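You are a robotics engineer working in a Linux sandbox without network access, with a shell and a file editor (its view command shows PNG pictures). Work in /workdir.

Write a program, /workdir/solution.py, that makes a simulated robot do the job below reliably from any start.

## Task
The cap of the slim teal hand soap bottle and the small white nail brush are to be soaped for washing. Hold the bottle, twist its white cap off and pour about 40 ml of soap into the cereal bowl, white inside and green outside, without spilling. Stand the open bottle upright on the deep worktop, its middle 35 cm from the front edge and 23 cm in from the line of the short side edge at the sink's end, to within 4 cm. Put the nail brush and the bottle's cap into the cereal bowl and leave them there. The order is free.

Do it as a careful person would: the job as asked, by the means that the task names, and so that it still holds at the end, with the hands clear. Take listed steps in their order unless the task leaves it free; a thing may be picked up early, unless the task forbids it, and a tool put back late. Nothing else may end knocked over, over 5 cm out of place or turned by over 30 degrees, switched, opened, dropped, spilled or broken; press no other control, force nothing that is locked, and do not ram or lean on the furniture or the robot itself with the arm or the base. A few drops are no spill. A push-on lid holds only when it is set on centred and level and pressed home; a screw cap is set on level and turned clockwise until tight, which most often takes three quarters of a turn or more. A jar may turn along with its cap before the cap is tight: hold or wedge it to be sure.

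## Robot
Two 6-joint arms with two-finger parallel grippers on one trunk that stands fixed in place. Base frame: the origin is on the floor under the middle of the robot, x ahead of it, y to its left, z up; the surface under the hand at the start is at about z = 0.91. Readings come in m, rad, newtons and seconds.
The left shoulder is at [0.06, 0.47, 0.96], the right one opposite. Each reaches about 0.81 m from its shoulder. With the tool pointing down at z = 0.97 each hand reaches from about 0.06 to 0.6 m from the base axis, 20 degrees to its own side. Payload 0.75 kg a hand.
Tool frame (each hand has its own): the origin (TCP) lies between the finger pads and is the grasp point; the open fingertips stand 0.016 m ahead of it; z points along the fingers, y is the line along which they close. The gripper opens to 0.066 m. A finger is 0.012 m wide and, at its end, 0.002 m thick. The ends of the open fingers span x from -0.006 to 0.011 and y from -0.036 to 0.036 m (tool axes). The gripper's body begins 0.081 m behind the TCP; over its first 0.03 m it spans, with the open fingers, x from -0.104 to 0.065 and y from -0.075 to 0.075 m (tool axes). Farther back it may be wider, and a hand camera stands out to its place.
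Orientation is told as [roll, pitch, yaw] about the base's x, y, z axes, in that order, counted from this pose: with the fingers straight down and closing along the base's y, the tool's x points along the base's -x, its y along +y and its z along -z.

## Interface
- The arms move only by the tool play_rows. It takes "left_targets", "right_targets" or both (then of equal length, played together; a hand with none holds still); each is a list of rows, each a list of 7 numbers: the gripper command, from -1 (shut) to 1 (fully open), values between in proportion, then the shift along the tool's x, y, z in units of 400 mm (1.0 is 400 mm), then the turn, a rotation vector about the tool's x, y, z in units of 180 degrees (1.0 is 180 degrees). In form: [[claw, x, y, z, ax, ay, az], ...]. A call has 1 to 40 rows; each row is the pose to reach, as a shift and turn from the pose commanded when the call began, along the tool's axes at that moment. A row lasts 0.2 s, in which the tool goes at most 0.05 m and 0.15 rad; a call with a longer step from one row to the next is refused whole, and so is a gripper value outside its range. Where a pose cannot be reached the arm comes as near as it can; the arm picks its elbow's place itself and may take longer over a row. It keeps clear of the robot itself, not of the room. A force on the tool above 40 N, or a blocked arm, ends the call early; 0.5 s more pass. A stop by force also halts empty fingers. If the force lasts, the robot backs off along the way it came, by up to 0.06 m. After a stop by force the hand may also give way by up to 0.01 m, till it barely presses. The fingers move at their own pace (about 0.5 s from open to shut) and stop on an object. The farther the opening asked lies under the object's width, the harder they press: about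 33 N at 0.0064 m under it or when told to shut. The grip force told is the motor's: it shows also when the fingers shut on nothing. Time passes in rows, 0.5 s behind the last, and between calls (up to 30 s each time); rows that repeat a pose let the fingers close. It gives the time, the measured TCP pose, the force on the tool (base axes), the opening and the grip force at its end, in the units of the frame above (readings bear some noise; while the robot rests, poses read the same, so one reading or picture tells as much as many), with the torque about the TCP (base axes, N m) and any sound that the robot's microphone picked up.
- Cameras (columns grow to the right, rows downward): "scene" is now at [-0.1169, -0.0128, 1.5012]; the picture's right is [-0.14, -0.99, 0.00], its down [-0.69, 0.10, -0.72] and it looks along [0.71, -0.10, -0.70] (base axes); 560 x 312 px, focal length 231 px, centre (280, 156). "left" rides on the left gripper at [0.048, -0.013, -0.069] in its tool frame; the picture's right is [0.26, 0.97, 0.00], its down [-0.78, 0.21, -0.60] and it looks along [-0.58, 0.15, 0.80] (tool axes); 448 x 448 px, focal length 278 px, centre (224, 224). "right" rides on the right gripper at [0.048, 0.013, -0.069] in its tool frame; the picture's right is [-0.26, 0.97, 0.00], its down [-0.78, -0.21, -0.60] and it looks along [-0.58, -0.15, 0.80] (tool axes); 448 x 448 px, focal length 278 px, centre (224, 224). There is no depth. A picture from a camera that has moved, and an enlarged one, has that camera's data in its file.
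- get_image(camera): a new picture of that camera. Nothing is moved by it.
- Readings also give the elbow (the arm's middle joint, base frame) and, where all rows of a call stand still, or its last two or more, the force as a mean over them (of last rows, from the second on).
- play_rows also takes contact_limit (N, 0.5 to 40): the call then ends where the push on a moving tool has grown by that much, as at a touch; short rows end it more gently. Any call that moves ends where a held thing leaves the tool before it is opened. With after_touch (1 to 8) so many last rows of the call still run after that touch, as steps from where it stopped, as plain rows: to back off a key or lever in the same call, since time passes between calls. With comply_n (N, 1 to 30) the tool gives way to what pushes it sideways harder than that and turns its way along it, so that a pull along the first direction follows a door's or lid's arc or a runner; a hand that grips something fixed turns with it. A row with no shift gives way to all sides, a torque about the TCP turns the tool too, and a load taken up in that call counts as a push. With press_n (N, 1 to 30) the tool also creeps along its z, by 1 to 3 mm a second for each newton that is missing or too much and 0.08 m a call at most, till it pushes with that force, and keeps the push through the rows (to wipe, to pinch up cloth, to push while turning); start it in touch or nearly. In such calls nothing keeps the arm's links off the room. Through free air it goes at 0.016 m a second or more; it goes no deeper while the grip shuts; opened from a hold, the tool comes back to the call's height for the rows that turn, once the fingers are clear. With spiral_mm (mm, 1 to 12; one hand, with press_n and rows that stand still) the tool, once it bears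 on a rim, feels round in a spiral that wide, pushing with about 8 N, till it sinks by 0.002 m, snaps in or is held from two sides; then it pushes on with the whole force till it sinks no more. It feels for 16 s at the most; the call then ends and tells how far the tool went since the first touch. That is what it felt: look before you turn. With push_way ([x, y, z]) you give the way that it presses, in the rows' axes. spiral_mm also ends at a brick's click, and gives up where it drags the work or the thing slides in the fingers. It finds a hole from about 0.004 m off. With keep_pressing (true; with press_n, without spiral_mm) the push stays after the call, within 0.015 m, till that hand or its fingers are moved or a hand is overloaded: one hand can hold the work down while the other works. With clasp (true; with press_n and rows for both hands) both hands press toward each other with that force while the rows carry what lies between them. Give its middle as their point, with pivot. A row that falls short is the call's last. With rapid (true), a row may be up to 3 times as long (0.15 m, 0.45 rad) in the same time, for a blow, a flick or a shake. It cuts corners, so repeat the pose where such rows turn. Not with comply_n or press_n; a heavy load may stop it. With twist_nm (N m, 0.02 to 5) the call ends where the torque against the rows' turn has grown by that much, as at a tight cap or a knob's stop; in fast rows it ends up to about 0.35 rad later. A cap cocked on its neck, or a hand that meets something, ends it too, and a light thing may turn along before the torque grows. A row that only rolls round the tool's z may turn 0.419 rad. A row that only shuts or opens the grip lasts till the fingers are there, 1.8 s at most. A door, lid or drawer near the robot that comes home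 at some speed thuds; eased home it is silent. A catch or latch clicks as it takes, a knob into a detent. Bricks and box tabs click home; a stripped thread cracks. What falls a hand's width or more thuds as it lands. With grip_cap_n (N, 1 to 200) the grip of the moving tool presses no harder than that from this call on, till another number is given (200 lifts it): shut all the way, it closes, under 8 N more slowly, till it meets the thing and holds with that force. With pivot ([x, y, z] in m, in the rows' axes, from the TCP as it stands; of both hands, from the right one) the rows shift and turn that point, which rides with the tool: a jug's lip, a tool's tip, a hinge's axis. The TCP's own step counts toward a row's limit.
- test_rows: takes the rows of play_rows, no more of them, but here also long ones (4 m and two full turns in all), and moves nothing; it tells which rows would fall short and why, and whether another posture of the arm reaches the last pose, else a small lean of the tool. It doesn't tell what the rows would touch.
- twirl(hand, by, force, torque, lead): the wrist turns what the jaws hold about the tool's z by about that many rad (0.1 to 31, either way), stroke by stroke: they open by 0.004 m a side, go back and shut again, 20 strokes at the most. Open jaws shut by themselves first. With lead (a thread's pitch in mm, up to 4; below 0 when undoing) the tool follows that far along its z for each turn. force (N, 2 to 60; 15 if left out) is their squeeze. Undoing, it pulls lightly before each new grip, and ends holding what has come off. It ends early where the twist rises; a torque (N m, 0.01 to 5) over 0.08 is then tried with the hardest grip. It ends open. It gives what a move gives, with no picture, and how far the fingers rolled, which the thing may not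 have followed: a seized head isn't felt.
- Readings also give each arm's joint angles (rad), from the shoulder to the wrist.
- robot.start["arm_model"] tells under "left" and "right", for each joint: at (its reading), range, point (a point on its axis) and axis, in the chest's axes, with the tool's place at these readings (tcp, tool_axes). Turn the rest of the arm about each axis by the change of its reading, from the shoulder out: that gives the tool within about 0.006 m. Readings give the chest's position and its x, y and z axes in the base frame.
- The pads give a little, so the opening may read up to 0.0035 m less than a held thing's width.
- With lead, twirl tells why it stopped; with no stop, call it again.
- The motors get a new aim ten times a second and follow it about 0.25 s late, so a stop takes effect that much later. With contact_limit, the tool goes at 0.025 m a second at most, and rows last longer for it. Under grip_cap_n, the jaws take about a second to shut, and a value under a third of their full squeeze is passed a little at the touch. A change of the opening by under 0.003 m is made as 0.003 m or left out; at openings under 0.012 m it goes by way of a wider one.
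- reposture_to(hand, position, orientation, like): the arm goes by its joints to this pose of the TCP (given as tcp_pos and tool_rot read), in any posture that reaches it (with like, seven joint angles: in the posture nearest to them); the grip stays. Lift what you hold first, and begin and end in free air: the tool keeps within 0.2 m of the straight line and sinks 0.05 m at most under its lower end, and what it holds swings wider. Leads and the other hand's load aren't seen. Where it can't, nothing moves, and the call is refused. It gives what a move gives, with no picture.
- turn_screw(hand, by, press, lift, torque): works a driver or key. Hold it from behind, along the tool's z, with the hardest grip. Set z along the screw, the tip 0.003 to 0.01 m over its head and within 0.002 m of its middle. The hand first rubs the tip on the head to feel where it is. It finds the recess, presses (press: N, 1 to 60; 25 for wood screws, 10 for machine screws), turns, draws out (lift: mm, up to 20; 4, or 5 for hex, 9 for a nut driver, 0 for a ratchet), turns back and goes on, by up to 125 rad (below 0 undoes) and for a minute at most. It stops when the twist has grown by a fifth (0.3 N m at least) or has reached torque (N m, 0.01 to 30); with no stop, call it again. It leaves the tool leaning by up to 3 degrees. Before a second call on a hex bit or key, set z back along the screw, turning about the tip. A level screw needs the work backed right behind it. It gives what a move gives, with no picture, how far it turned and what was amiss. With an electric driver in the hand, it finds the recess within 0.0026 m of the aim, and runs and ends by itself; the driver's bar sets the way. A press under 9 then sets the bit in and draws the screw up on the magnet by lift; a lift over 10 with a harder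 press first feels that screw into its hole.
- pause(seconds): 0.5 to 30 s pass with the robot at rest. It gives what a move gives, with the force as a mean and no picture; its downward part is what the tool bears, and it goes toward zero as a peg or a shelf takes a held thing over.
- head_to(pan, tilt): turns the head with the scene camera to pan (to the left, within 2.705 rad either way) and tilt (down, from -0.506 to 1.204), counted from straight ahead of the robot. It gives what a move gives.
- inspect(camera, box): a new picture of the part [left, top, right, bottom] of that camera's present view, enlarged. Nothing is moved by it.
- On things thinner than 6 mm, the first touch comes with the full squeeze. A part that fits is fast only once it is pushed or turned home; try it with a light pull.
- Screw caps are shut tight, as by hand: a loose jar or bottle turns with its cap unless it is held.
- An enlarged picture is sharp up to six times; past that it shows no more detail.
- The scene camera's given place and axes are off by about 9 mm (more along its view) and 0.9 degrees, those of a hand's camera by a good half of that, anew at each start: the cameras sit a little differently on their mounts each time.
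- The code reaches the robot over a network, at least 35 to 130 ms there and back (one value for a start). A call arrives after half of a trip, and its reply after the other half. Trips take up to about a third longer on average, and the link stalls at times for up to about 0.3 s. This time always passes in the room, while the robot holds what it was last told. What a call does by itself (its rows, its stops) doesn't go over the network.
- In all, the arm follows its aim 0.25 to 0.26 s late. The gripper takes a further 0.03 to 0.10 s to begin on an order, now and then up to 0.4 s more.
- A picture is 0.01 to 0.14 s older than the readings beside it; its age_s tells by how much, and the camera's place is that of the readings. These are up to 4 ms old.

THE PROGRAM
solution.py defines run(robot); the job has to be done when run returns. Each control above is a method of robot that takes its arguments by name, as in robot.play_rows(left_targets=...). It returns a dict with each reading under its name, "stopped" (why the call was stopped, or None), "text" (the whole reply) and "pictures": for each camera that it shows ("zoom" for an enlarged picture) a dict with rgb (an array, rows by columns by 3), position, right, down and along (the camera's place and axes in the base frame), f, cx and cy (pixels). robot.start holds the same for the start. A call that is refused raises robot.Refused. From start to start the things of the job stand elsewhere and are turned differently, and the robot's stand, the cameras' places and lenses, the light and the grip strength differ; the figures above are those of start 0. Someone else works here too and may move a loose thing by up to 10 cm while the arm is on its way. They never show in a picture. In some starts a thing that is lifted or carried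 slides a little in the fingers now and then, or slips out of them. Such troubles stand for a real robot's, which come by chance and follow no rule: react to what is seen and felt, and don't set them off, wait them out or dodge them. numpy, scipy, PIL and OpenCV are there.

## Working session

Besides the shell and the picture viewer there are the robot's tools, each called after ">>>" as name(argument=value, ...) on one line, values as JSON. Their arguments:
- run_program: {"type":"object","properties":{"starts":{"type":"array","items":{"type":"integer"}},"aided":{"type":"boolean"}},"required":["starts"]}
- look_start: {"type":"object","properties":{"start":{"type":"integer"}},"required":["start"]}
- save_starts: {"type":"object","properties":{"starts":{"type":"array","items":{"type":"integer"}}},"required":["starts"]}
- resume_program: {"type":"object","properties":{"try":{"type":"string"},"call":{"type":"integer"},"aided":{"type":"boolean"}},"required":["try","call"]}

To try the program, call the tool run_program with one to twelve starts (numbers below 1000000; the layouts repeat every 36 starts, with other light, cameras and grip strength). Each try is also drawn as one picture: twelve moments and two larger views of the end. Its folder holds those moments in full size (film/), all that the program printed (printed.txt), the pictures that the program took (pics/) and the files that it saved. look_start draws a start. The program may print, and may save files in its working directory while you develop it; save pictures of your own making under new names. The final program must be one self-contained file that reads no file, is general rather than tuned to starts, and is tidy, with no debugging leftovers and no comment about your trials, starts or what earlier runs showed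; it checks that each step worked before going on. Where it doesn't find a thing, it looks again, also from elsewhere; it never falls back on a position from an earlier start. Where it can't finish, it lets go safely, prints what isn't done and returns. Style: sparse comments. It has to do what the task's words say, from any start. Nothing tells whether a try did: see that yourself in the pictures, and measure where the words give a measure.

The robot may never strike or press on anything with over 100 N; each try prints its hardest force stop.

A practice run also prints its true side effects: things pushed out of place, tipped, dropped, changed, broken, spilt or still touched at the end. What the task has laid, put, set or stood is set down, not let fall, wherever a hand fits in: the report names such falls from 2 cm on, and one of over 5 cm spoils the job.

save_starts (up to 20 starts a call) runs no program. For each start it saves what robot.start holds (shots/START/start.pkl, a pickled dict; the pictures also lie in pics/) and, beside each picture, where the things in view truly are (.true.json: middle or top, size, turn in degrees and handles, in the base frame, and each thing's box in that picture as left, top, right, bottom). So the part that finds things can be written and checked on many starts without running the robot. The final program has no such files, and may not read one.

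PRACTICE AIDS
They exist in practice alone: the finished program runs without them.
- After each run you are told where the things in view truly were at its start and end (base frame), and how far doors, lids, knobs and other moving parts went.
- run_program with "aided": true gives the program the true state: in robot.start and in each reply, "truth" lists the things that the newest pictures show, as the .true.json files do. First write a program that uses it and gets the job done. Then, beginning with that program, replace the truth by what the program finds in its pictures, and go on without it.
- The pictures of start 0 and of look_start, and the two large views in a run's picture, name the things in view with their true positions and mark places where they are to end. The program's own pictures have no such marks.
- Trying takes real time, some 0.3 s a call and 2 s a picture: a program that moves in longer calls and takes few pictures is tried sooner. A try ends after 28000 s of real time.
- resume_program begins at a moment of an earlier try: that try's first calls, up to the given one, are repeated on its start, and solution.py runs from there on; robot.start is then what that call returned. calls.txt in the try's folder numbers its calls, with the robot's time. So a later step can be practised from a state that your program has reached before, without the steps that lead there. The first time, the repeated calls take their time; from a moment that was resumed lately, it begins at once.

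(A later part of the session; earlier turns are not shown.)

```bash
cd /workdir; cat src/x_dev.py lg.py; cat t19.py | head -60
```

```text
# ======== development logging ========
import pickle, time, traceback, builtins
np.set_printoptions(suppress=True, linewidth=200, precision=3)
NAMES = {'bottle': 'hand soap bottle', 'cap': 'lid', 'nail brush': 'nail brush', 'bowl': 'cereal bowl'}
DEV = dict(n=0, truth={}, job=None, log=[], when={}, text=[], limit=680, share=0, score=0)
class Abort(BaseException): pass
def say(*a):
    j = DEV['job']; DEV['text'].append(' '.join(['[%3d %5.1f]' % (DEV['n'], j.body.state['time_s'])] + [str(x) for x in a]))
def print(*a):
    say('##', *a); builtins.print('%.0f' % DEV['job'].body.state['time_s'], *[str(x)[:110] for x in a])
def tr(name): return DEV['truth'].get(NAMES[name])
def err(thing, pose):
    t = tr(thing.name)
    if not t or not pose: return ''
    return 'err %s yaw %.0f' % (np.round((pose.p - t['centre'])[:2] * 1000), np.degrees(wrap(pose.yaw() - np.radians(t['yaw']), np.pi)) if len(thing.yaws) > 1 else 0)
_call = Body.call
def call(self, control, **kw):
    if self.state['time_s'] > DEV['limit']: raise Abort()
    DEV['n'] += 1
    r = _call(self, control, **kw)
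    j = DEV['job']
    if r.get('stopped') or 'out of reach' in r.get('text', '') or 'sound' in r or 'heard' in r.get('text',''):
        say('!!', control, r.get('stopped'), r.get('sound'), [l for l in r['text'].split('\n') if not l.startswith(('left_', 'right_', 'chest', 'head', 'time'))])
    for h in HANDS:
        w = r.get(h + '_width'); load = j.room.load(h)
        if w is not None and load and abs(w - DEV.get('w' + h, w)) > 0.001: say('   width', h, load[0].name, DEV['w' + h], '->', w)
        if w is not None: DEV['w' + h] = w
    if control in ('get_image', 'inspect'):
        for t in r.get('truth', []):
            if t['name'] in NAMES.values():
                th = next(x for x in (j.bottle, j.cap, j.brush, j.bowl) if NAMES[x.name] == t['name'])
                old = DEV['truth'].get(t['name']); DEV['truth'][t['name']] = dict(t, n=DEV['n'])
                hand = th.hand or (th is j.cap and j.bottle.capped and j.bottle.hand)
                if th.hand:
                    P = j.arms[th.hand].pose(); mid = {'bottle': .081, 'cap': .0075, 'nail brush': .019}[th.name]
                    d = (np.array(t['centre']) - (P * th.hold).apply(mid * UP)) @ P.R * 1000
                    tilt = np.degrees(np.arccos(np.clip((P * th.hold).R[2, 2], -1, 1)))
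                    last = DEV['when'].get(th.name)
                    if last is None or np.abs(last - d).max() > 2.5:
                        say('   held', th.name, 'off (tool axes)', np.round(d), 'tilt true/own', t['tilt'], round(tilt), 'w', j.arms[th.hand].width()); DEV['when'][th.name] = d
                elif old and not hand and th.name not in DEV['when'] and (np.abs(np.array(old['centre']) - t['centre']).max() > 0.003 or abs(old['tilt'] - t['tilt']) > 3):
                    say('   MOVED', th.name, old['centre'], '->', t['centre'], 'yaw', old['yaw'], t['yaw'], 'tilt', t['tilt'])
                elif not hand and th.name in DEV['when']:
                    del DEV['when'][th.name]; say('   left', th.name, t['centre'], 'yaw', t['yaw'], 'tilt', t['tilt'], 'meant', (th.pose or th.sunk_at).p)
    return r
Body.call = call
def wrapped(cls, name, fmt=None, pre=None):
    f = getattr(cls, name)
    def g(self, *a, **k):
        if pre: pre(self, *a)
        elif not fmt: say('>', name, *[getattr(x, 'name', x if isinstance(x, str) else '%.2f' % x.score if isinstance(x, Way) else '') for x in a])
        r = f(self, *a, **k)
        if fmt: fmt(self, r, *a)
        return r
    setattr(cls, name, g)
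for n in ('prepare', 'pick', 'put_down', 'set_aside', 'uncap', 'pour', 'stand_bottle', 'sink'): wrapped(Job, n)
_search, _fit, _fitcap = search, fit_standing, fit_cap
def search(*a):
    r = _search(*a); DEV['score'] = r[0]; return r
def fit_standing(*a):
    r = _fit(*a); DEV['share'], DEV['fit'] = r[1], r[0]; return r
def keep(kind, view, **k):
    DEV['log'].append(dict(kind=kind, n=DEV['n'], rgb=view.rgb.astype(np.uint8), f=view.f, centre=view.centre, pose=(view.pose.p, view.pose.R), close=view.close,
                           tint=view.tint, truth=dict(DEV['truth']), **k))
_grade = View.grade
def grade(self, tint):
    self.tint = tint; return _grade(self, tint)
View.grade = grade
def fit_cap(view, seat, reach):
    r = _fitcap(view, seat, reach); t = tr('cap')
    say('   cap shift', np.round(r[0] @ seat.R * 1000, 1), 'share %.2f' % r[1], 'err', t and np.round((seat.apply(.0075 * UP) + r[0] - t['centre']) @ seat.R * 1000))
    keep('cap', view, reach=reach, seat=(seat.p, seat.R), shift=r[0]); return r
def _spot(self, r, view, thing, near, reach, least=0):
    say('   spot', thing.name, 'hand' if view.close else 'head', 'OK' if r else 'no', 'score %.2f share %.2f' % (DEV['score'], DEV['share']), 'shift', np.round((DEV['fit'].p - near)[:2] * 1000), err(thing, DEV['fit']))
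    keep('spot', view, thing=thing.name, near=near, reach=reach, fit=(DEV['fit'].p, DEV['fit'].R), ok=bool(r), capped=self.bottle.capped)
wrapped(Job, 'spot', _spot)
wrapped(Job, 'respot', lambda self, r, view, thing: _spot(self, r, view, thing, thing.pose.p, 0))
def _rim(self, r, view):
    if view.close or not r: say('   rim', 'hand' if view.close else 'head', r, 'share %.2f' % DEV['share'], err(self.bowl, DEV['fit']))
    keep('rim', view, fit=(DEV['fit'].p, DEV['fit'].R))
wrapped(Job, 'follow_rim', _rim)
def _gauge(self, r):
    b = self.bottle
    say('   gauge', r and round(r, 1), 'tilt', b.hand and round(np.degrees(np.arccos((self.arms[b.hand].pose() * b.hold).R[2, 2])), 1), 'rim %.2f' % DEV['share'])
wrapped(Job, 'gauge', _gauge)
wrapped(Job, 'calibrate', lambda self, r, h: say('   zero', h, np.round(np.degrees(self.arms[h].zero), 1), 'mount', np.round(self.eyes.mount[h].p * 1000, 1)))
wrapped(Job, 'align_head', lambda self, r: say('   head shift', np.round(self.eyes.mount['scene'].p * 1000, 1), 'corner', self.room.corner, err(self.bowl, self.bowl.pose)))
wrapped(Body, 'set_grip', lambda self, r, h, w: say('   grip', h, w, r, 'lag', np.round((self.arms[h].pose().p - self.arms[h].aimed().p) * 1000)))
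def held(job, thing, tag, head=True):
    if thing.hand:
        arm = job.arms[thing.hand]; P = arm.pose()
        views = [job.eyes.look(thing.hand)] + ([job.eyes.zoom((P * thing.hold).apply(thing.middle), 0.42)] if head else [])
        for v in views:
            keep('held', v, thing=thing.name, tag=tag, hand=thing.hand, tool=(P.p, P.R), hold=(thing.hold.p, thing.hold.R), capped=job.bottle.capped, width=arm.width())
wrapped(Job, 'pick', lambda self, r, thing, *a: held(self, thing, 'picked', thing is self.bottle), lambda *a: 0)
wrapped(Job, 'reach_cap', None, lambda self, *a: held(self, self.bottle, 'uncap'))
wrapped(Job, 'uncap', lambda self, r: held(self, self.cap, 'off', False), lambda *a: 0)
wrapped(Job, 'trickle', lambda self, r, sp: say('   ran at', np.degrees(r)), lambda self, sp: (say('   style', np.round(sp.style, 3)), held(self, self.bottle, 'trickle')))
def _tip(self, tilt, *a):
    if self.tilt == 0 or tilt == 0: held(DEV['job'], self.bottle, 'tip %.0f' % np.degrees(self.tilt))
wrapped(Spout, 'tip', None, _tip)
def _move(self, r, hand, *poses):
    import sys
    f = sys._getframe(2); j = DEV['job']; load = j.room.load(hand)
    if f.f_code.co_name == 'put_down':
        say('   down', np.round((self.arms[hand].aimed().p - f.f_locals['tool'].p)[2] * 1000), 'lag', np.round((self.arms[hand].pose().p - self.arms[hand].aimed().p) * 1000, 1))
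        if 'depth' not in f.f_locals: held(j, load[0], 'down', load[0] is j.bottle)
wrapped(Body, 'move', _move)
def _sunk(self, r, thing):
    h = min(HANDS, key=lambda h: span(self.arms[h].pose().p, self.bowl.pose.p))
    keep('sunk', self.eyes.look(h), thing=thing.name, fit=(self.bowl.pose.p, self.bowl.pose.R), at=(thing.sunk_at.p, thing.sunk_at.R))
wrapped(Job, 'sink', _sunk, lambda *a: 0)
def run(robot):
    job = DEV['job'] = Job(robot)
    try:
        job.run()
        keep('end', job.eyes.zoom(job.bowl.pose.p + 0.04 * UP, 0.3), fit=(job.bowl.pose.p, job.bowl.pose.R)); job.eyes.look('scene')
        say('END poured', job.poured, 'goal', job.goal(), {k: (t['centre'], t['tilt']) for k, t in DEV['truth'].items()})
        builtins.print('END %.0f s, poured %.1f' % (job.body.state['time_s'], job.poured))
        if LEVEL and not job.bottle.hand:
            v = job.look_from_hand('right', job.bottle.pose.apply(job.bottle.middle))
            if v: job.spot(v, job.bottle, job.bottle.pose.p, 0.02)
            job.park(*HANDS)
    except BaseException as e:
        say(traceback.format_exc()); builtins.print('CRASH', repr(e))
    pickle.dump(DEV['log'], open('log.pkl', 'wb')); open('dev.txt', 'w').write('\n'.join(DEV['text']) + '\n')
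LEVEL = True
import pickle, numpy as np, cv2, sys, glob
src=''.join(open(f).read() for f in sorted(glob.glob('/workdir/src/[a-i]_*.py')))
exec(compile(src,'sol','exec'),globals())
np.set_printoptions(suppress=True, linewidth=200, precision=3)
NAMES = {'bottle': 'hand soap bottle', 'cap': 'lid', 'nail brush': 'nail brush', 'bowl': 'cereal bowl'}
def load(run):
    return pickle.load(open('/workdir/runs/%s/log.pkl'%run,'rb'))
def view_of(e):
    v=View.__new__(View); v.rgb=e['rgb'].astype(np.float32); v.f=e['f']; v.centre=e['centre']; v.pose=Pose(*e['pose']); v.close=e['close']
    v.size=np.array(v.rgb.shape[1::-1]); return v.grade(e['tint'])
def thing_of(e):
    t={'bottle':Bottle,'cap':Cap,'nail brush':Brush,'bowl':Bowl}[e.get('thing','bowl')]()
    if t.name=='bottle' and not e.get('capped',True): t.lose_cap()
    return t
def true_pose(e,t):
    x=e['truth'].get(NAMES[t.name])
    return x and standing(*x['centre'][:2],np.radians(x['yaw']))
def draw(img,v,parts,col):
    m=v.mask(parts); c,_=cv2.findContours(m,cv2.RETR_EXTERNAL,cv2.CHAIN_APPROX_NONE); cv2.drawContours(img,c,-1,col,1); return img
def grey(a): return np.ascontiguousarray(np.repeat(np.uint8(np.clip(a,0,1)*255)[...,None],3,2))
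def sheet(imgs,cols,path,w=448):
    imgs=[cv2.resize(np.ascontiguousarray(i),(w,int(i.shape[0]*w/i.shape[1])),interpolation=cv2.INTER_AREA) for i in imgs]
    rows=[]
    for k in range(0,len(imgs),cols):
        r=imgs[k:k+cols]; h=max(i.shape[0] for i in r)
        r=[np.pad(i,((0,h-i.shape[0]),(0,0),(0,0))) for i in r]+[np.zeros((h,w,3),np.uint8)]*(cols-len(r))
        rows.append(np.hstack(r))
    cv2.imwrite(path,np.vstack(rows)[...,::-1])
def label(img,s):
    cv2.putText(img,s,(3,14),cv2.FONT_HERSHEY_SIMPLEX,0.5,(255,255,0),1); return img
import pickle,glob,time,json,sys,dev
for f in ('a_kin','b_arm','c_cam','d_cal','e_things','f_find','g_room','h_plan'): exec(open(f'src/{f}.py').read())
np.set_printoptions(suppress=True,linewidth=190,precision=2)
L=pickle.load(open('layouts.pkl','rb'))
def mk(d):
    v=View.__new__(View); v.__dict__.update(d); v.pose=Pose(*v.pose); v.close=False; return v
D={int(r.split('start')[1]):{k:mk(d) for k,d in V.items()} for r,T,V in pickle.load(open('sc.pkl','rb'))}
class FA:
    aim=PARK
    def __init__(s,h): s.h=h
    def width(s): return .066
    def opening(s): return .066
    def aimed(s): return tool_at(s.h,s.aim)
def setup(i):
    bowl,bottle,cap,brush=Bowl(),Bottle(),Cap(),Brush()
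    room=Room({h:FA(h) for h in HANDS},bowl,[bottle,cap,brush])
    def put(l):
        bowl.pose=standing(*l['bowl']); bottle.pose=standing(*l['bottle'],np.radians(l['byaw'])); brush.pose=standing(*l['brush'],np.radians(l['nyaw']))
    j=i if i in D else 0
    put(L[j]); v=D[j]['scene']; v.grade(worktop_tint(v)); room.chart(v,np.r_[L[j]['corner'],TABLE]); room.corner=np.r_[L[i]['corner'],TABLE]; put(L[i])
    class E: whole=v
    return room,Planner(room,E),bowl,bottle,cap,brush
if __name__=='__main__':
  ims=[]
  for i in (0,3,14,21,26,13):
    room,P,bowl,bottle,cap,brush=setup(i)
    im=np.zeros(room.bare.shape+(3,),np.uint8); im[room.bare==0]=80
    for (top,d),c in zip(room.layers,((0,255,0),(0,255,255),(0,0,255))): im[d==0]=c
    ims.append(im[::-1,::-1])
  cv2.imwrite('v/a.png',cv2.resize(np.vstack([np.hstack(ims[:3]),np.hstack(ims[3:])]),None,fx=1.5,fy=1.5))
  f=lambda w:'%.2f'%w.score if w else ' -- '
  for i in range(36):
    room,P,bowl,bottle,cap,brush=setup(i); t0=time.time(); s='%2d'%i
    hold=POURING_GRASPS[0].hold
    for h in HANDS:
        pk=P.picks(bottle,bottle.pose,h,POURING_GRASPS); pk2=P.picks(bottle,bottle.pose,h,LIFTING_GRASPS); pb=P.picks(brush,brush.pose,h,brush.grasps)
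        keep=bottle.pose; bottle.pose=None
        po=P.pour(h,bottle,hold); un=P.uncap(h,bottle,hold); go=P.to_goal(h,bottle,hold)
        ib=[P.into_bowl(h,brush,g.hold) for g in brush.grasps[::12]]; ib=max([w for w in ib if w],key=lambda w:w.score,default=None)
        ic=P.into_bowl(h,cap,CAP_GRASP.inv()*CAP_SEAT)
        bottle.pose=keep
        s+=f' | {h[0]} pick {f(pk and pk[0][0])} any {f(pk2 and pk2[0][0])} unc {f(un)} pour {f(po)} {np.array(po.poses[2:])*1000 if po else "         "} goal {f(go)} br {f(pb and pb[0][0])} in {f(ib)} cap {f(ic)}'
    print(s,'%.1fs'%(time.time()-t0))
```

```bash
cd /workdir; ls runs | tail -15; ls runs/022_start13; cat runs/022_start13/dev.txt | cut -c1-170 | head -120
```

```text
021_start0
021_start14
021_start7
022_start0
022_start1
022_start10
022_start11
022_start13
022_start19
022_start21
022_start24
022_start26
022_start28
022_start3
022_start5
calls.txt
dev.txt
film
film.png
log.pkl
pics
printed.txt
solution.py
[  2   1.6] > prepare
[  8   6.0]    spot bowl head OK score 0.93 share 0.98 shift [-10.   2.] err [ 5. -0.] yaw 0
[ 10   6.0]    spot bottle head no score 0.66 share 0.90 shift [52. -7.] err [ 8. -0.] yaw -0
[ 11   6.0]    spot bottle head no score 0.65 share 0.94 shift [-60.   8.] err [18. -1.] yaw -25
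[ 12   6.0]    spot bottle head no score 0.64 share 0.90 shift [-59.   4.] err [19. -2.] yaw -24
[ 14   6.0]    spot nail brush head OK score 0.81 share 0.83 shift [-3. -1.] err [12.  1.] yaw -0
[ 25  22.6]    zero left [0.  0.1 0.1 0.  0.7 1.6] mount [-0.6 -0.6 -7.8]
[ 39  43.3]    zero right [-1.1 -0.1 -0.1  2.8 -1.2 -1.9] mount [-2.  -1.1  8.3]
[ 44  54.0]    spot bowl hand OK score 0.74 share 1.00 shift [-9. -1.] err [-4. -1.] yaw 0
[ 47  60.8]    spot bowl hand OK score 0.81 share 1.00 shift [-0.  1.] err [5. 1.] yaw 0
[ 47  60.8]    head shift [-0.2  2.5 -2.7] corner [ 0.303 -0.334  0.91 ] err [ 2. -0.] yaw 0
[ 47  60.8] > uncap
[ 48  60.8]    spot bowl head OK score 0.90 share 1.00 shift [-0.  0.] err [ 1. -0.] yaw 0
[ 50  60.8]    spot bottle head no score 0.66 share 0.91 shift [52. -7.] err [ 5. -0.] yaw -5
[ 51  60.8]    spot bottle head no score 0.65 share 0.95 shift [-60.   8.] err [14. -1.] yaw -25
[ 52  60.8]    spot bottle head no score 0.64 share 0.92 shift [-59.   4.] err [15. -1.] yaw -24
[ 55  64.7]    spot bottle head no score 0.66 share 0.90 shift [52. -7.] err [ 5. -0.] yaw -0
[ 56  64.7]    spot bottle head no score 0.65 share 0.94 shift [-60.   8.] err [15. -1.] yaw -25
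[ 57  64.7]    spot bottle head no score 0.64 share 0.90 shift [-60.   5.] err [14. -1.] yaw -24
[ 61  73.5]    spot bottle hand OK score 0.48 share 0.99 shift [-1.  1.] err [-4.  0.] yaw 0
[ 61  73.5] > pick bottle right 
[ 64  81.4]    spot bottle hand no score 0.32 share 0.61 shift [15. -1.] err [11. -1.] yaw -36
[ 65  82.5]    grip right 0.066 0.066 lag [-1.  1.  5.]
[ 69  86.8]    MOVED bowl [0.429, -0.211, 0.944] -> [0.499, -0.232, 0.944] yaw 31.0 33.0 tilt 0
[ 69  86.8]    spot bottle head no score 0.88 share 0.91 shift [ 9. -1.] err [ 5. -0.] yaw -1
[ 70  86.8]    spot bottle hand OK score 0.36 share 0.77 shift [ 9. -1.] err [ 5. -0.] yaw 1
[ 74  90.5]    MOVED bowl [0.499, -0.232, 0.944] -> [0.493, -0.236, 0.952] yaw 33.0 68.0 tilt 16
[ 74  90.5]    spot bottle head no score 0.87 share 0.89 shift [ 9. -1.] err [ 5. -0.] yaw -0
[ 75  90.5]    spot bottle hand OK score 0.36 share 0.69 shift [9. 2.] err [6. 2.] yaw 3
[ 80  96.0]    grip right 0.0 0.0286 lag [ 0. -1. -3.]
[ 82  97.2]    held bottle off (tool axes) [-3.  6. -1.] tilt true/own 1 1 w 0.0286
[ 82  97.2]    MOVED bowl [0.493, -0.236, 0.952] -> [0.487, -0.245, 0.944] yaw 68.0 80.0 tilt 0
[ 89 106.3]    grip left 0.054 0.054 lag [-2. -0. -2.]
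[ 94 111.3]    cap shift [  0.5 -14.8  -4.5] share 1.00 err [ 2. -4. -2.]
[ 97 114.0]    cap shift [ 0.3 -0.2  0.9] share 1.00 err [ 1. -4. -0.]
[100 118.2]    grip left 0.0 0.0252 lag [ 0. -0. -0.]
[102 122.7]    grip left 0.042 0.0422 lag [-0. -0.  1.]
[104 127.3]    grip left 0.0 0.0256 lag [-0. -0. -0.]
[106 131.9]    grip left 0.042 0.0416 lag [-1. -0.  1.]
[109 136.8]    grip left 0.0 0.0252 lag [ 1.  0. -1.]
[113 142.7]    held cap off (tool axes) [-0.  2. -2.] tilt true/own 23 23 w 0.0252
[113 142.7] > pour
[116 151.1]    held bottle off (tool axes) [-3. -2. -6.] tilt true/own 2 1 w 0.0286
[116 151.1]    spot bowl head no score -0.02 share 0.98 shift [ 59. -35.] err [ 2. -1.] yaw 0
[118 151.1]    spot bowl head OK score 0.81 share 0.97 shift [-7.  4.] err [ 3. -1.] yaw 0
[122 158.4]    held bottle off (tool axes) [-2.  3. -6.] tilt true/own 0 0 w 0.0282
[125 161.2]    gauge 2.1 tilt 45.0 rim 0.94
[127 164.0]    style [ 0.78  -1.     0.09   0.012]
[128 164.0]    held bottle off (tool axes) [-5.  1. -7.] tilt true/own 60 60 w 0.0282
[130 164.0]    gauge 1.8 tilt 60.0 rim 0.94
[132 165.0]    gauge 1.9 tilt 60.7 rim 0.92
[134 165.8]    gauge 1.9 tilt 61.7 rim 0.95
[136 166.6]    gauge 1.9 tilt 62.3 rim 0.92
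[138 167.5]    gauge 1.9 tilt 63.2 rim 0.91
[140 168.3]    gauge 1.7 tilt 64.0 rim 0.92
[142 169.2]    gauge 1.7 tilt 65.0 rim 0.91
[144 170.1]    gauge 1.7 tilt 65.5 rim 0.90
[146 170.9]    gauge 1.7 tilt 66.5 rim 0.91
[148 171.8]    gauge 1.7 tilt 67.0 rim 0.87
[150 172.6]    gauge 1.6 tilt 68.0 rim 0.86
[152 173.4]    gauge 1.5 tilt 68.5 rim 0.84
[154 174.3]    gauge 1.5 tilt 69.4 rim 0.85
[156 175.1]    held cap off (tool axes) [-2.  0.  0.] tilt true/own 19 17 w 0.0251
[156 175.1]    gauge 1.7 tilt 70.4 rim 0.85
[158 176.0]    gauge 1.6 tilt 70.9 rim 0.86
[160 176.9]    gauge 1.8 tilt 71.8 rim 0.86
[162 177.7]    gauge 1.7 tilt 72.7 rim 0.89
[164 178.7]    gauge 1.8 tilt 73.6 rim 0.88
[166 179.6]    gauge 1.9 tilt 74.4 rim 0.89
[168 180.5]    gauge 1.9 tilt 75.3 rim 0.89
[170 181.4]    gauge 1.7 tilt 75.8 rim 0.89
[172 182.3]    gauge 1.7 tilt 76.8 rim 0.87
[174 183.1]    gauge 1.8 tilt 77.6 rim 0.88
[176 183.9]    gauge 1.7 tilt 78.6 rim 0.90
[178 184.8]    gauge 1.9 tilt 79.3 rim 0.89
[180 185.6]    gauge 1.8 tilt 80.1 rim 0.89
[182 186.4]    gauge 1.7 tilt 80.6 rim 0.89
[184 187.3]    gauge 1.7 tilt 81.9 rim 0.87
[186 188.1]    gauge 2.1 tilt 82.2 rim 0.84
[188 188.9]    gauge 3.5 tilt 83.3 rim 0.86
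[190 189.8]    gauge 6.5 tilt 84.0 rim 0.88
[192 190.6]    gauge 9.3 tilt 85.0 rim 0.92
[194 191.4]    gauge 10.0 tilt 85.5 rim 0.92
[196 192.3]    gauge 14.6 tilt 86.3 rim 0.92
[198 193.1]    gauge 21.1 tilt 87.0 rim 0.93
[200 193.9]    gauge 27.4 tilt 87.6 rim 0.91
[202 194.8]    gauge 33.8 tilt 87.7 rim 0.91
[202 194.8]    ran at 87.74264700412753
[205 198.6]    gauge 43.5 tilt 71.9 rim 0.99
[208 202.5]    width right bottle 0.0281 -> 0.0271
[209 204.6] > stand_bottle
[210 204.6]    held bottle off (tool axes) [ 1.  3. -9.] tilt true/own 3 0 w 0.0271
[210 204.6]    spot bowl head OK score 0.64 share 0.67 shift [ 2. -1.] err [ 4. -2.] yaw 0
[211 204.6]    spot nail brush head OK score 0.81 share 0.80 shift [ 0. -0.] err [8. 1.] yaw -1
[211 204.6] > set_aside bottle  
[211 204.6] > put_down bottle 0.90
[213 210.0]    down 28.0 lag [ 0.7 -0.2  2. ]
[217 213.2]    down -7.0 lag [-0.1 -1.2  8.3]
[218 215.2]    grip right 0.066 0.066 lag [-0. -1.  8.]
[219 217.2] > sink cap
[220 217.2]    left bottle [0.705, -0.276, 0.991] yaw -133.0 tilt 0 meant [ 0.713 -0.274  0.91 ]
[220 217.2]    spot bowl head OK score 0.95 share 0.90 shift [-2.  1.] err [ 2. -1.] yaw 0
[221 217.2]    spot bottle head OK score 0.83 share 0.88 shift [-2. -3.] err [ 6. -1.] yaw 3
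[222 217.2]    spot nail brush head OK score 0.81 share 0.81 shift [0. 0.] err [8. 1.] yaw -1
[222 217.2] > set_aside cap  
[222 217.2] > put_down cap 0.28
[227 230.3]    down 28.0 lag [-0.3 -0.9  2.5]
[230 233.5]    down -7.0 lag [ 2.  -0.9  6.4]
[231 235.5]    grip left 0.054 0.0541 lag [ 2. -1.  7.]
[233 237.3]    left cap [0.367, 0.147, 0.917] yaw -150.0 tilt 0 meant [0.363 0.146 0.91 ]
[233 237.3]    spot cap head OK score 0.87 share 0.95 shift [9. 4.] err [6. 3.] yaw 0
[233 237.3] > pick cap right 
[235 242.4]    grip right 0.054 0.054 lag [-2.  1.  1.]
[238 251.1]    spot cap hand OK score 0.95 share 0.96 shift [ 2. -3.] err [8. 0.] yaw 0
[243 255.1]    spot cap hand OK score 0.98 share 0.83 shift [-0.  0.] err [7. 0.] yaw 0
[246 258.5]    grip right 0.0 0.0245 lag [ 1. -0. -1.]
[248 259.7]    held cap off (tool axes) [-4. -5. -5.] tilt true/own 0 0 w 0.0246
[251 264.6]    held cap off (tool axes) [-5. -0. -4.] tilt true/own 14 14 w 0.0242
[251 264.6]    rim hand True share 0.99 err [ 5. -0.] yaw 0
[255 270.1]    grip right 0.036 0.0362 lag [1. 0. 1.]
```

View /workdir/start0/pics/000_scene.png

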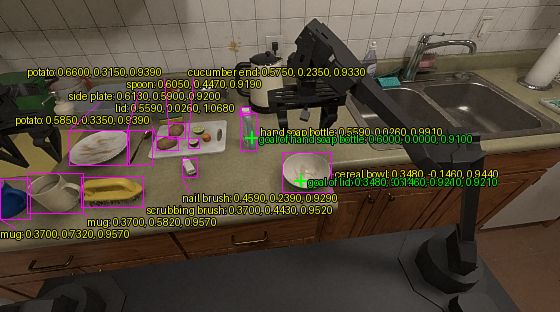

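```bash
cd /workdir; tail -n +121 runs/022_start13/dev.txt | cut -c1-150 | head -70; echo; grep -h "MOVED" runs/022*/dev.txt runs/021*/dev.txt | cut -c1-140
```

```text
[257 271.9]    left cap [0.497, -0.245, 0.925] yaw 161.0 tilt 0 meant [ 0.502 -0.245  0.932]
[257 271.9] > stand_bottle
[258 271.9]    spot bowl head OK score 0.81 share 0.78 shift [ 0. -2.] err [ 5. -2.] yaw 0
[259 271.9]    spot nail brush head OK score 0.81 share 0.81 shift [0. 0.] err [8. 2.] yaw -1
[260 271.9]    spot bottle head OK score 0.65 share 0.62 shift [ 4. -1.] err [10. -2.] yaw 47
[260 271.9] ## Trouble in standing the bottle in its place: no hand has a way to finish with the bottle
[260 271.9] > stand_bottle
[261 271.9]    spot bowl head OK score 0.82 share 0.79 shift [0. 0.] err [ 5. -2.] yaw 0
[262 271.9]    spot nail brush head OK score 0.81 share 0.81 shift [-0. -0.] err [8. 1.] yaw -1
[263 271.9]    spot bottle head OK score 0.64 share 0.59 shift [-0. -0.] err [10. -2.] yaw 46
[263 271.9] ## Trouble in standing the bottle in its place: no hand has a way to finish with the bottle
[263 271.9] > sink nail brush
[264 271.9]    spot bowl head OK score 0.82 share 0.79 shift [0. 0.] err [ 5. -2.] yaw 0
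[265 271.9]    spot bottle head OK score 0.64 share 0.59 shift [ 0. -0.] err [11. -3.] yaw 39
[266 271.9]    spot nail brush head OK score 0.81 share 0.81 shift [ 0. -0.] err [8. 1.] yaw -1
[266 271.9] > pick nail brush right 
[267 274.8]    grip right 0.054 0.0542 lag [ 2.  1. -3.]
[270 280.5]    spot nail brush hand OK score 0.76 share 0.61 shift [-2.  9.] err [ 6. 10.] yaw -1
[273 282.8]    spot nail brush hand OK score 0.49 share 0.40 shift [0. 1.] err [ 6. 11.] yaw 1
[277 287.5]    grip right 0.0 0.0269 lag [ 2. -1.  1.]
[279 288.7]    held nail brush off (tool axes) [11.  7. -6.] tilt true/own 5 1 w 0.0278
[283 296.4]    held nail brush off (tool axes) [14. -3. -7.] tilt true/own 8 14 w 0.0269
[283 296.4]    rim hand True share 0.48 err [ 5. -1.] yaw 0
[287 301.5]    grip right 0.036 0.0359 lag [ 1. -0.  1.]
[289 303.3]    left nail brush [0.476, -0.261, 0.947] yaw -40.0 tilt 33 meant [ 0.489 -0.267  0.944]
[289 303.3] > stand_bottle
[290 303.3]    spot bowl head OK score 0.70 share 0.91 shift [-2. -1.] err [ 3. -2.] yaw 0
[291 303.3]    spot bottle head no score 0.48 share 0.41 shift [13.  2.] err [23. -1.] yaw 86
[293 303.3]    spot bottle head no score 0.46 share 0.43 shift [ 30. -19.] err [23. -1.] yaw 84
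[294 303.3]    spot bottle head no score 0.37 share 0.22 shift [ 4. -4.] err [-152.   62.] yaw -64
[295 303.3]    spot bottle head no score 0.37 share 0.26 shift [ 2. -3.] err [-146.   60.] yaw -64
[296 303.3]    spot bottle head no score 0.37 share 0.26 shift [ 3. -2.] err [-150.   61.] yaw -58
[299 308.0]    spot bottle head OK score 0.81 share 0.88 shift [ 5. -3.] err [ 6. -1.] yaw 4
[299 308.0] ## Trouble in standing the bottle in its place: no hand has a way to finish with the bottle
[299 308.0] > stand_bottle
[300 308.0]    spot bowl head OK score 0.91 share 0.95 shift [-1.  1.] err [ 2. -1.] yaw 0
[301 308.0]    spot bottle head OK score 0.81 share 0.89 shift [ 1. -0.] err [ 7. -1.] yaw 7
[301 308.0] ## Trouble in standing the bottle in its place: no hand has a way to finish with the bottle
[301 308.0] > stand_bottle
[302 308.0]    spot bowl head OK score 0.91 share 0.95 shift [ 0. -0.] err [ 2. -1.] yaw 0
[303 308.0]    spot bottle head OK score 0.81 share 0.88 shift [-0.  0.] err [ 7. -1.] yaw 7
[303 308.0] ## Trouble in standing the bottle in its place: no hand has a way to finish with the bottle
[303 308.0] ## Not done: standing the bottle in its place
[305 308.0] END poured 43.534969329833984 goal [ 0.653 -0.104  0.91 ] {'hand soap bottle': ([0.705, -0.276, 0.991], 0), 'cereal bowl': ([0.487, -0.245
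[307 312.5]    spot bottle hand OK score 0.48 share 0.91 shift [-1.  2.] err [5. 1.] yaw 2

[269 348.0]    MOVED cap [0.355, -0.146, 0.925] -> [0.358, -0.147, 0.925] yaw 96.0 100.0 tilt 0
[245 287.1]    MOVED cap [0.378, -0.143, 0.925] -> [0.381, -0.139, 0.925] yaw 176.0 176.0 tilt 0
[ 73  92.5]    MOVED cap [0.534, -0.012, 1.096] -> [0.537, -0.01, 1.068] yaw 175.0 175.0 tilt 0
[ 69  86.8]    MOVED bowl [0.429, -0.211, 0.944] -> [0.499, -0.232, 0.944] yaw 31.0 33.0 tilt 0
[ 74  90.5]    MOVED bowl [0.499, -0.232, 0.944] -> [0.493, -0.236, 0.952] yaw 33.0 68.0 tilt 16
[ 82  97.2]    MOVED bowl [0.493, -0.236, 0.952] -> [0.487, -0.245, 0.944] yaw 68.0 80.0 tilt 0
[ 76  95.7]    MOVED cap [0.618, 0.107, 1.096] -> [0.621, 0.102, 1.068] yaw 112.0 112.0 tilt 0
[240 278.4]    MOVED cap [0.426, -0.243, 0.925] -> [0.437, -0.246, 0.925] yaw -73.0 -71.0 tilt 0
[230 281.1]    MOVED nail brush [0.436, 0.257, 0.929] -> [0.443, 0.32, 0.929] yaw -152.0 -147.0 tilt 0
[265 300.6]    MOVED cap [0.401, 0.031, 0.929] -> [0.396, 0.036, 0.931] yaw 135.0 138.0 tilt 27
[ 70  91.0]    MOVED cap [0.594, -0.136, 1.095] -> [0.595, -0.135, 1.068] yaw 61.0 61.0 tilt 0grep: runs/021*/dev.txt: No such file or directory
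```

```bash
cd /workdir; for r in runs/022*; do echo "== $r"; grep -E "down|held bottle|width" $r/dev.txt | grep -v "> put" | cut -c12-110 | head -30 | tr '\n' ';' | sed 's/   */ /g; s/off (tool axes)//g; s/tilt true.own/t/g' | cut -c1-1300; echo; done
```

```text
== runs/022_start0
 held bottle  [ 1. -3. -0.] t 2 1 w 0.028; held bottle  [ 4. -1. -2.] t 44 45 w 0.0277; down 28.0 lag [ 0.3 -1.1 3.8]; down -7.0 lag [ 0.7 -0.1 8.6]; down 28.0 lag [ 0.3 -1.7 2.5]; down -7.0 lag [ 1.6 -1.7 4.2]; down 28.0 lag [-1.6 -2.8 1.4]; down -7.0 lag [ 2.3 -0.1 6.1];

== runs/022_start1
 held bottle  [ 1. -2. 2.] t 1 1 w 0.0278; held bottle  [-1. -5. -2.] t 11 11 w 0.0278; held bottle  [2. 0. 2.] t 1 0 w 0.0278; held bottle  [ 2. -4. 0.] t 1 0 w 0.0278; held bottle  [ 5. -3. 1.] t 45 45 w 0.0278; held bottle  [ 6. -1. 1.] t 79 79 w 0.0278; held bottle  [ 1. -3. 1.] t 1 1 w 0.0278; down 28.0 lag [ 1.5 -1.7 4.3]; down -7.0 lag [0.2 1.4 8.3]; down 28.0 lag [-0.2 -0.9 2.9]; down -7.0 lag [-0.4 -2.3 3.7];

== runs/022_start10
 held bottle  [ 3. -6. -4.] t 0 1 w 0.0277; held bottle  [ 7. 2. -10.] t 3 1 w 0.0273; held bottle  [ 6. -7. -5.] t 3 0 w 0.0268; held bottle  [ 1. -5. -7.] t 45 45 w 0.0268; held bottle  [-0. -2. -8.] t 70 70 w 0.0268; held bottle  [ 5. -7. -5.] t 4 0 w 0.0266; down 28.0 lag [-1. -1.6 2.2]; held bottle  [ 7. -2. -11.] t 4 1 w 0.0268; down -7.0 lag [ 2.2 1.6 11.9];

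== runs/022_start11
 held bottle  [-7. -3. -0.] t 1 2 w 0.0288; down 28.0 lag [-1.5 -1.6 -5.1]; held bottle  [-6. -0. -3.] t 1 1 w 0.0288; down -7.0 lag [ 1.8 0.4 12.1]; held bottle  [28. 1. 14.] t 1 0 w 0.0292; width right bottle 0.0292 -> 0.0269; held bottle  [35. -1. 19.] t 17 22 w 0.0268;

== runs/022_start13
 held bottle  [-3. 6. -1.] t 1 1 w 0.0286; held bottle  [-3. -2. -6.] t 2 1 w 0.0286; held bottle  [-2. 3. -6.] t 0 0 w 0.0282; held bottle  [-5. 1. -7.] t 60 60 w 0.0282; width right bottle 0.0281 -> 0.0271; held bottle  [ 1. 3. -9.] t 3 0 w 0.0271; down 28.0 lag [ 0.7 -0.2 2. ]; down -7.0 lag [-0.1 -1.2 8.3]; down 28.0 lag [-0.3 -0.9 2.5]; down -7.0 lag [ 2. -0.9 6.4];

== runs/022_start19
 held bottle  [ 1. 1. -5.] t 1 1 w 0.0286; held bottle  [-1. -2. -4.] t 22 23 w 0.0286; held bottle  [ 1. 4. -5.] t 2 1 w 0.0286; held bottle  [ 0. -3. -4.] t 2 0 w 0.0286; held bottle  [-4. -1. -5.] t 61 60 w 0.0286; held bottle  [-4. 1. -4.] t 89 88 w 0.0282; held bottle  [-0. -4. -3.] t 3 1 w 0.0282; down 28.0 lag [-0.6 -0.9 2.8]; held bottle  [-0. 3. -5.] t 1 1 w 0.0282; down -7.0 lag [ 0.2 -0.1 6.3];

== runs/022_start21
 held bottle  [ 8. 5. -10.] t 1 1 w 0.0273; down 28.0 lag [-0.4 1.2 4.7]; held bottle  [ 7. -11. -5.] t 2 1 w 0.027; down -7.0 lag [ 0.1 -1.9 11.1]; held bottle  [ 1. -12. -7.] t 2 1 w 0.0283; held bottle  [ 8. -11. -5.] t 31 35 w 0.0279; held bottle  [16. 2. -9.] t 4 0 w 0.0276; held bottle  [ 12. -11. -4.] t 4 0 w 0.0276; held bottle  [ 6. -7. -6.] t 45 45 w 0.0276; held bottle  [ 4. -4. -6.] t 60 60 w 0.0276; held bottle  [ 4. -2. -6.] t 74 73 w 0.0276; held bottle  [ 3. 1. -7.] t 88 88 w 0.0276; held bottle  [ 3. -1. -6.] t 75 75 w 0.0274; held bottle  [ 12. -11. -4.] t 5 0 w 0.0274; ## Trouble in putting the cap in the bowl: there is no place to put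 the cap down; ## Trouble in putting the cap in the bowl: there is no place to put the cap down; down 28.0 lag [0.7 0.4 0.2]; down -7.0 lag [ 4.9 -0. 18.8]; held bottle  [ -0. -12. -4.] t 0 0 w 0.0282; down 28.0 lag [ 0.5 -1.3 1.9]; held bottle  [ 2. -8. -9.] t 0 0 w 0.0282; down -7.0 lag [0.7 1. 6.7]; ## Trouble in putting the cap in the bowl: there is no place to put the cap down; ## Trouble in putting the cap in the bowl: there is no place to put the cap down; ## Trouble in putting the cap in the bowl: there is no place to put the cap down;

== runs/022_start24
 held bottle  [-0. 5. -2.] t 2 1 w 0.0281; held bottle  [ 3. 4. -2.] t 23 22 w 0.0281; held bottle  [ 5. 1. -8.] t 1 0 w 0.0274; held bottle  [ 6. 4. -6.] t 1 0 w 0.0274; held bottle  [ 2. 3. -7.] t 45 45 w 0.0274; held bottle  [ 0. -0. -7.] t 85 86 w 0.0274; held bottle  [ 4. 4. -6.] t 2 0 w 0.0271; down 28.0 lag [-1. -0.2 0.8]; held bottle  [ 4. -2. -7.] t 2 1 w 0.0271; down -7.0 lag [0.1 0.6 9.2]; down 28.0 lag [-0.8 -2.8 4.7]; down -7.0 lag [2.8 0.9 4.9];

== runs/022_start26
 held bottle  [-2. 3. 1.] t 2 1 w 0.028; held bottle  [ 2. -0. -2.] t 34 34 w 0.028; held bottle  [ 1. 3. -0.] t 1 0 w 0.028; held bottle  [ 0. -2. -2.] t 1 0 w 0.028; held bottle  [-1. 1. -2.] t 60 60 w 0.028; down 28.0 lag [0.2 0.9 5.2]; down -7.0 lag [1.4 0.8 6.9]; down 28.0 lag [0.8 2.2 8.2]; down -7.0 lag [0.4 0. 6.8];

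== runs/022_start28
 held bottle  [-1. -1. 4.] t 2 1 w 0.0283; held bottle  [ 0. -1. -0.] t 2 1 w 0.0283; held bottle  [-0. 0. 3.] t 2 1 w 0.0283; down 28.0 lag [0.6 0.7 2.8]; down -7.0 lag [ 0.5 -2.5 8.2];

== runs/022_start3
 held bottle  [-1. -2. 3.] t 1 1 w 0.0274; down 28.0 lag [ 0.6 -0.9 0.6]; held bottle  [ 0. -4. 1.] t 0 1 w 0.0274; down -7.0 lag [ 2. -0.4 7.4]; held bottle  [ 1. -4. 3.] t 2 1 w 0.028; held bottle  [ 2. -5. -0.] t 12 11 w 0.028; held bottle  [ 3. -1. 5.] t 1 1 w 0.028; held bottle  [ 3. -6. 1.] t 1 0 w 0.028; held bottle  [ 8. -6. 3.] t 45 45 w 0.028; held bottle  [10. -3. 3.] t 76 75 w 0.028; held bottle  [ 2. -6. 1.] t 1 1 w 0.0278; held bottle  [ 2. -0. 5.] t 1 1 w 0.0278; down 28.0 lag [-0.7 1.1 1.8]; held bottle  [ 3. -5. 2.] t 1 1 w 0.0278; down -7.0 lag [ 2.6 -1. 8.6];

== runs/022_start5
 held bottle  [-1. 1. -5.] t 0 1 w 0.0281; held bottle  [-1. 3. -1.] t 22 23 w 0.028; held bottle  [-2. 1. -5.] t 1 1 w 0.028; held bottle  [-1. 3. -2.] t 1 0 w 0.028; held bottle  [-4. 0. -3.] t 59 60 w 0.028; held bottle  [-4. -2. -3.] t 89 89 w 0.028; held bottle  [-2. 2. -2.] t 1 0 w 0.0278; down 28.0 lag [-0.8 1.4 3.4]; down -7.0 lag [ 1.7 -1.1 5.5]; down 28.0 lag [ 1.3 -2.8 1.9]; down -7.0 lag [-0.5 -1.8 7.7];
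```

```bash
cd /workdir; sed -n 12,60p runs/022_start11/dev.txt | cut -c1-150; cat runs/022_start11/printed.txt | tail -20 | cut -c1-250; echo; sed -n '/> stand_bottle/,$p' runs/022_start21/dev.txt | head -50 | cut -c1-140
```

```text
[ 44  52.2] > pick bottle left 
[ 47  59.6]    spot bottle hand OK score 0.71 share 0.95 shift [ 4. -1.] err [4. 2.] yaw -2
[ 48  60.7]    grip left 0.066 0.066 lag [-0. -1.  6.]
[ 51  64.6]    spot bottle head OK score 0.89 share 0.90 shift [-3.  0.] err [0. 3.] yaw 0
[ 54  67.7]    spot bottle head OK score 0.87 share 0.86 shift [-3.  1.] err [1. 3.] yaw -2
[ 59  72.9]    grip left 0.0 0.0288 lag [-1.  0. -7.]
[ 61  74.0]    held bottle off (tool axes) [-7. -3. -0.] tilt true/own 1 2 w 0.0288
[ 62  74.0] > set_aside bottle  
[ 62  74.0] > put_down bottle 0.96
[ 64  83.4]    down 28.0 lag [-1.5 -1.6 -5.1]
[ 65  83.4]    held bottle off (tool axes) [-6. -0. -3.] tilt true/own 1 1 w 0.0288
[ 70  88.1]    down -7.0 lag [ 1.8  0.4 12.1]
[ 71  90.5]    grip left 0.066 0.0658 lag [ 1.  0. 10.]
[ 73  92.5]    left bottle [0.537, -0.01, 0.991] yaw 175.0 tilt 0 meant [ 0.537 -0.009  0.91 ]
[ 73  92.5]    MOVED cap [0.534, -0.012, 1.096] -> [0.537, -0.01, 1.068] yaw 175.0 175.0 tilt 0
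[ 73  92.5]    spot bottle head no score 0.44 share 0.58 shift [2. 3.] err [3. 4.] yaw 3
[ 77  99.1]    spot bottle head OK score 0.90 share 0.90 shift [2. 3.] err [1. 4.] yaw -1
[ 77  99.1] > pick bottle right 
[ 79 104.4]    spot bottle hand OK score 0.69 share 0.98 shift [-2. -3.] err [-2.  0.] yaw -1
[ 80 105.5]    grip right 0.066 0.066 lag [-1.  1.  4.]
[ 83 109.0]    spot bottle head OK score 0.73 share 0.87 shift [4. 3.] err [2. 4.] yaw -4
[ 86 111.6]    spot bottle head no score 0.45 share 0.55 shift [41.  4.] err [40.  4.] yaw 13
[ 87 111.6]    spot bottle hand OK score 0.46 share 0.71 shift [ 3. -0.] err [1. 0.] yaw 4
[ 90 115.4]    grip right 0.0 0.0285 lag [ 0.  2. -2.]
[ 92 116.5]    held bottle off (tool axes) [28.  1. 14.] tilt true/own 1 0 w 0.0292
[ 94 123.3]    width right bottle 0.0292 -> 0.0269
[ 99 127.7]    grip left 0.054 0.0538 lag [-3.  1.  1.]
[101 131.1]    held bottle off (tool axes) [35. -1. 19.] tilt true/own 17 22 w 0.0268
[104 131.9]    cap shift [ -6.6   3.8 -17.5] share 1.00 err [-7.  4. 18.]
[106 133.9]    cap shift [-3.3 -1.5 -1.6] share 0.81 err [-10.   2.  17.]
[109 138.3]    grip left 0.0 0.0 lag [-0. -2. -1.]
[109 138.3] ## Trouble in unscrewing the cap: the fingers didn't shut well on the cap
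[110 140.0]    grip left 0.054 0.054 lag [ 0. -1. -1.]
[111 141.7] > uncap
[117 151.0]    grip left 0.054 0.054 lag [ 1. -0.  2.]
[124 157.0]    cap shift [ -6.9   2.2 -18.2] share 1.00 err [-7.  3. 18.]
[126 159.0]    cap shift [-3.3  0.2 -1.4] share 0.70 err [-10.   3.  16.]
[129 163.9]    grip left 0.0 0.0 lag [ 1. -1. -2.]
[129 163.9] ## Trouble in unscrewing the cap: the fingers didn't shut well on the cap
[130 166.1]    grip left 0.054 0.054 lag [ 0. -0. -2.]
[131 167.7] > uncap
[137 177.0]    grip left 0.054 0.054 lag [-1.  1.  2.]
[142 181.3]    cap shift [ -7.5   1.5 -13.1] share 0.96 err [-7.  1. 24.]
[145 184.1]    cap shift [-2.9 -0.1 -4.3] share 0.71 err [-10.   1.  19.]
[148 188.4]    grip left 0.0 0.0 lag [ 1. -1. -1.]
[148 188.4] ## Trouble in unscrewing the cap: the fingers didn't shut well on the cap
[149 190.0]    grip left 0.054 0.0537 lag [ 1. -1. -1.]
[150 191.5] > uncap
[156 200.8]    grip left 0.054 0.0537 lag [1. 1. 2.]
138 Trouble in unscrewing the cap: the fingers didn't shut well on the cap
164 Trouble in unscrewing the cap: the fingers didn't shut well on the cap
188 Trouble in unscrewing the cap: the fingers didn't shut well on the cap
212 Trouble in unscrewing the cap: the fingers didn't shut well on the cap
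238 Trouble in unscrewing the cap: the fingers didn't shut well on the cap
252 Not done: unscrewing the cap
252 Not done: pouring the soap
252 Not done: standing the bottle in its place
252 Not done: putting the cap in the bowl
252 Not done: putting the nail brush in the bowl
END 252 s, poured 0.0

[204 228.5] > stand_bottle
[205 228.5]    spot bowl head OK score 0.69 share 0.82 shift [-0.  0.] err [6. 1.] yaw 0
[206 228.5]    spot nail brush head no score 0.63 share 0.40 shift [-24.  21.] err [ 38. 100.] yaw 63
[208 228.5]    spot nail brush head no score 0.63 share 0.40 shift [5. 8.] err [ 39. 100.] yaw 57
[209 228.5]    spot nail brush head OK score 0.63 share 0.57 shift [ 28. -16.] err [61. 79.] yaw -36
[209 228.5] > set_aside bottle  
[209 228.5] > put_down bottle 0.91
[211 243.5]    down 28.0 lag [0.7 0.4 0.2]
[214 245.9]    down -7.0 lag [ 4.9 -0.  18.8]
[215 247.1]    grip left 0.066 0.066 lag [2. 0. 3.]
[216 249.0] > sink nail brush
[217 249.0]    left bottle [0.344, 0.311, 0.991] yaw 113.0 tilt 0 meant [0.353 0.31  0.91 ]
[217 249.0]    spot bowl head OK score 0.97 share 1.00 shift [-1. -0.] err [5. 1.] yaw 0
[218 249.0]    spot bottle head OK score 0.73 share 0.82 shift [-7. -1.] err [ 3. -1.] yaw 1
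[219 249.0]    spot nail brush head no score 0.32 share 0.41 shift [-22.  22.] err [ 39. 101.] yaw 56
[221 249.0]    spot nail brush head OK score 0.77 share 0.77 shift [1. 1.] err [ 5. -0.] yaw 0
[221 249.0] > pick nail brush left 
[222 251.7]    grip left 0.054 0.054 lag [1. 0. 2.]
[227 261.2]    spot nail brush hand OK score 0.89 share 0.94 shift [ 8. -1.] err [13. -1.] yaw 0
[231 264.1]    spot nail brush hand OK score 0.83 share 0.71 shift [-0.  0.] err [13. -1.] yaw -1
[233 267.2]    grip left 0.0 0.0268 lag [ 0. -0. -1.]
[235 268.3]    held nail brush off (tool axes) [11.  9.  2.] tilt true/own 0 0 w 0.0268
[238 276.6]    held nail brush off (tool axes) [ -7. -10.  -5.] tilt true/own 1 0 w 0.0268
[238 276.6]    rim hand True share 0.75 err [15. -2.] yaw 0
[242 281.8]    grip left 0.036 0.0357 lag [ 0. -0. -2.]
[244 283.6]    left nail brush [0.384, 0.091, 0.941] yaw 44.0 tilt 11 meant [0.398 0.089 0.93 ]
[244 283.6] > stand_bottle
[245 283.6]    spot bowl head OK score 0.73 share 0.99 shift [-10.   2.] err [5. 0.] yaw 0
[246 283.6]    spot bottle head OK score 0.81 share 0.95 shift [ 0. -0.] err [ 3. -2.] yaw 3
[246 283.6] > pick bottle left 
[248 287.5]    spot bottle hand OK score 0.46 share 0.97 shift [10.  3.] err [12.  1.] yaw -2
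[249 288.8]    grip left 0.066 0.0658 lag [1. 0. 3.]
[252 293.3]    spot bottle head OK score 0.73 share 0.79 shift [-10.  -2.] err [ 3. -1.] yaw 4
[255 295.9]    spot bottle head OK score 0.73 share 0.83 shift [-9. -2.] err [ 3. -1.] yaw 2
[257 298.8]    grip left 0.0 0.0282 lag [ 1. -0. -0.]
[259 300.0]    held bottle off (tool axes) [ -0. -12.  -4.] tilt true/own 0 0 w 0.0282
[260 300.0] > put_down bottle 1.00
[262 305.0]    down 28.0 lag [ 0.5 -1.3  1.9]
[263 305.0]    held bottle off (tool axes) [ 2. -8. -9.] tilt true/own 0 0 w 0.0282
[266 308.4]    down -7.0 lag [0.7 1.  6.7]
[267 309.6]    grip left 0.066 0.066 lag [1. 2. 1.]
[270 317.1]    left bottle [0.597, 0.201, 0.991] yaw 137.0 tilt 0 meant [0.608 0.2   0.91 ]
[270 317.1]    spot bottle head OK score 0.84 share 0.82 shift [-11.   1.] err [0. 0.] yaw -1
[270 317.1] > sink cap
[271 317.1]    spot bowl head OK score 0.96 share 1.00 shift [-0.  0.] err [5. 1.] yaw 0
[272 317.1]    spot bottle head OK score 0.83 share 0.82 shift [-0.  0.] err [0. 0.] yaw -1
[272 317.1] > set_aside cap  
[272 317.1] ## Trouble in putting the cap in the bowl: there is no place to put the cap down
[272 317.1] > sink cap
[273 317.1]    spot bowl head OK score 0.96 share 1.00 shift [ 0. -0.] err [5. 1.] yaw 0
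```

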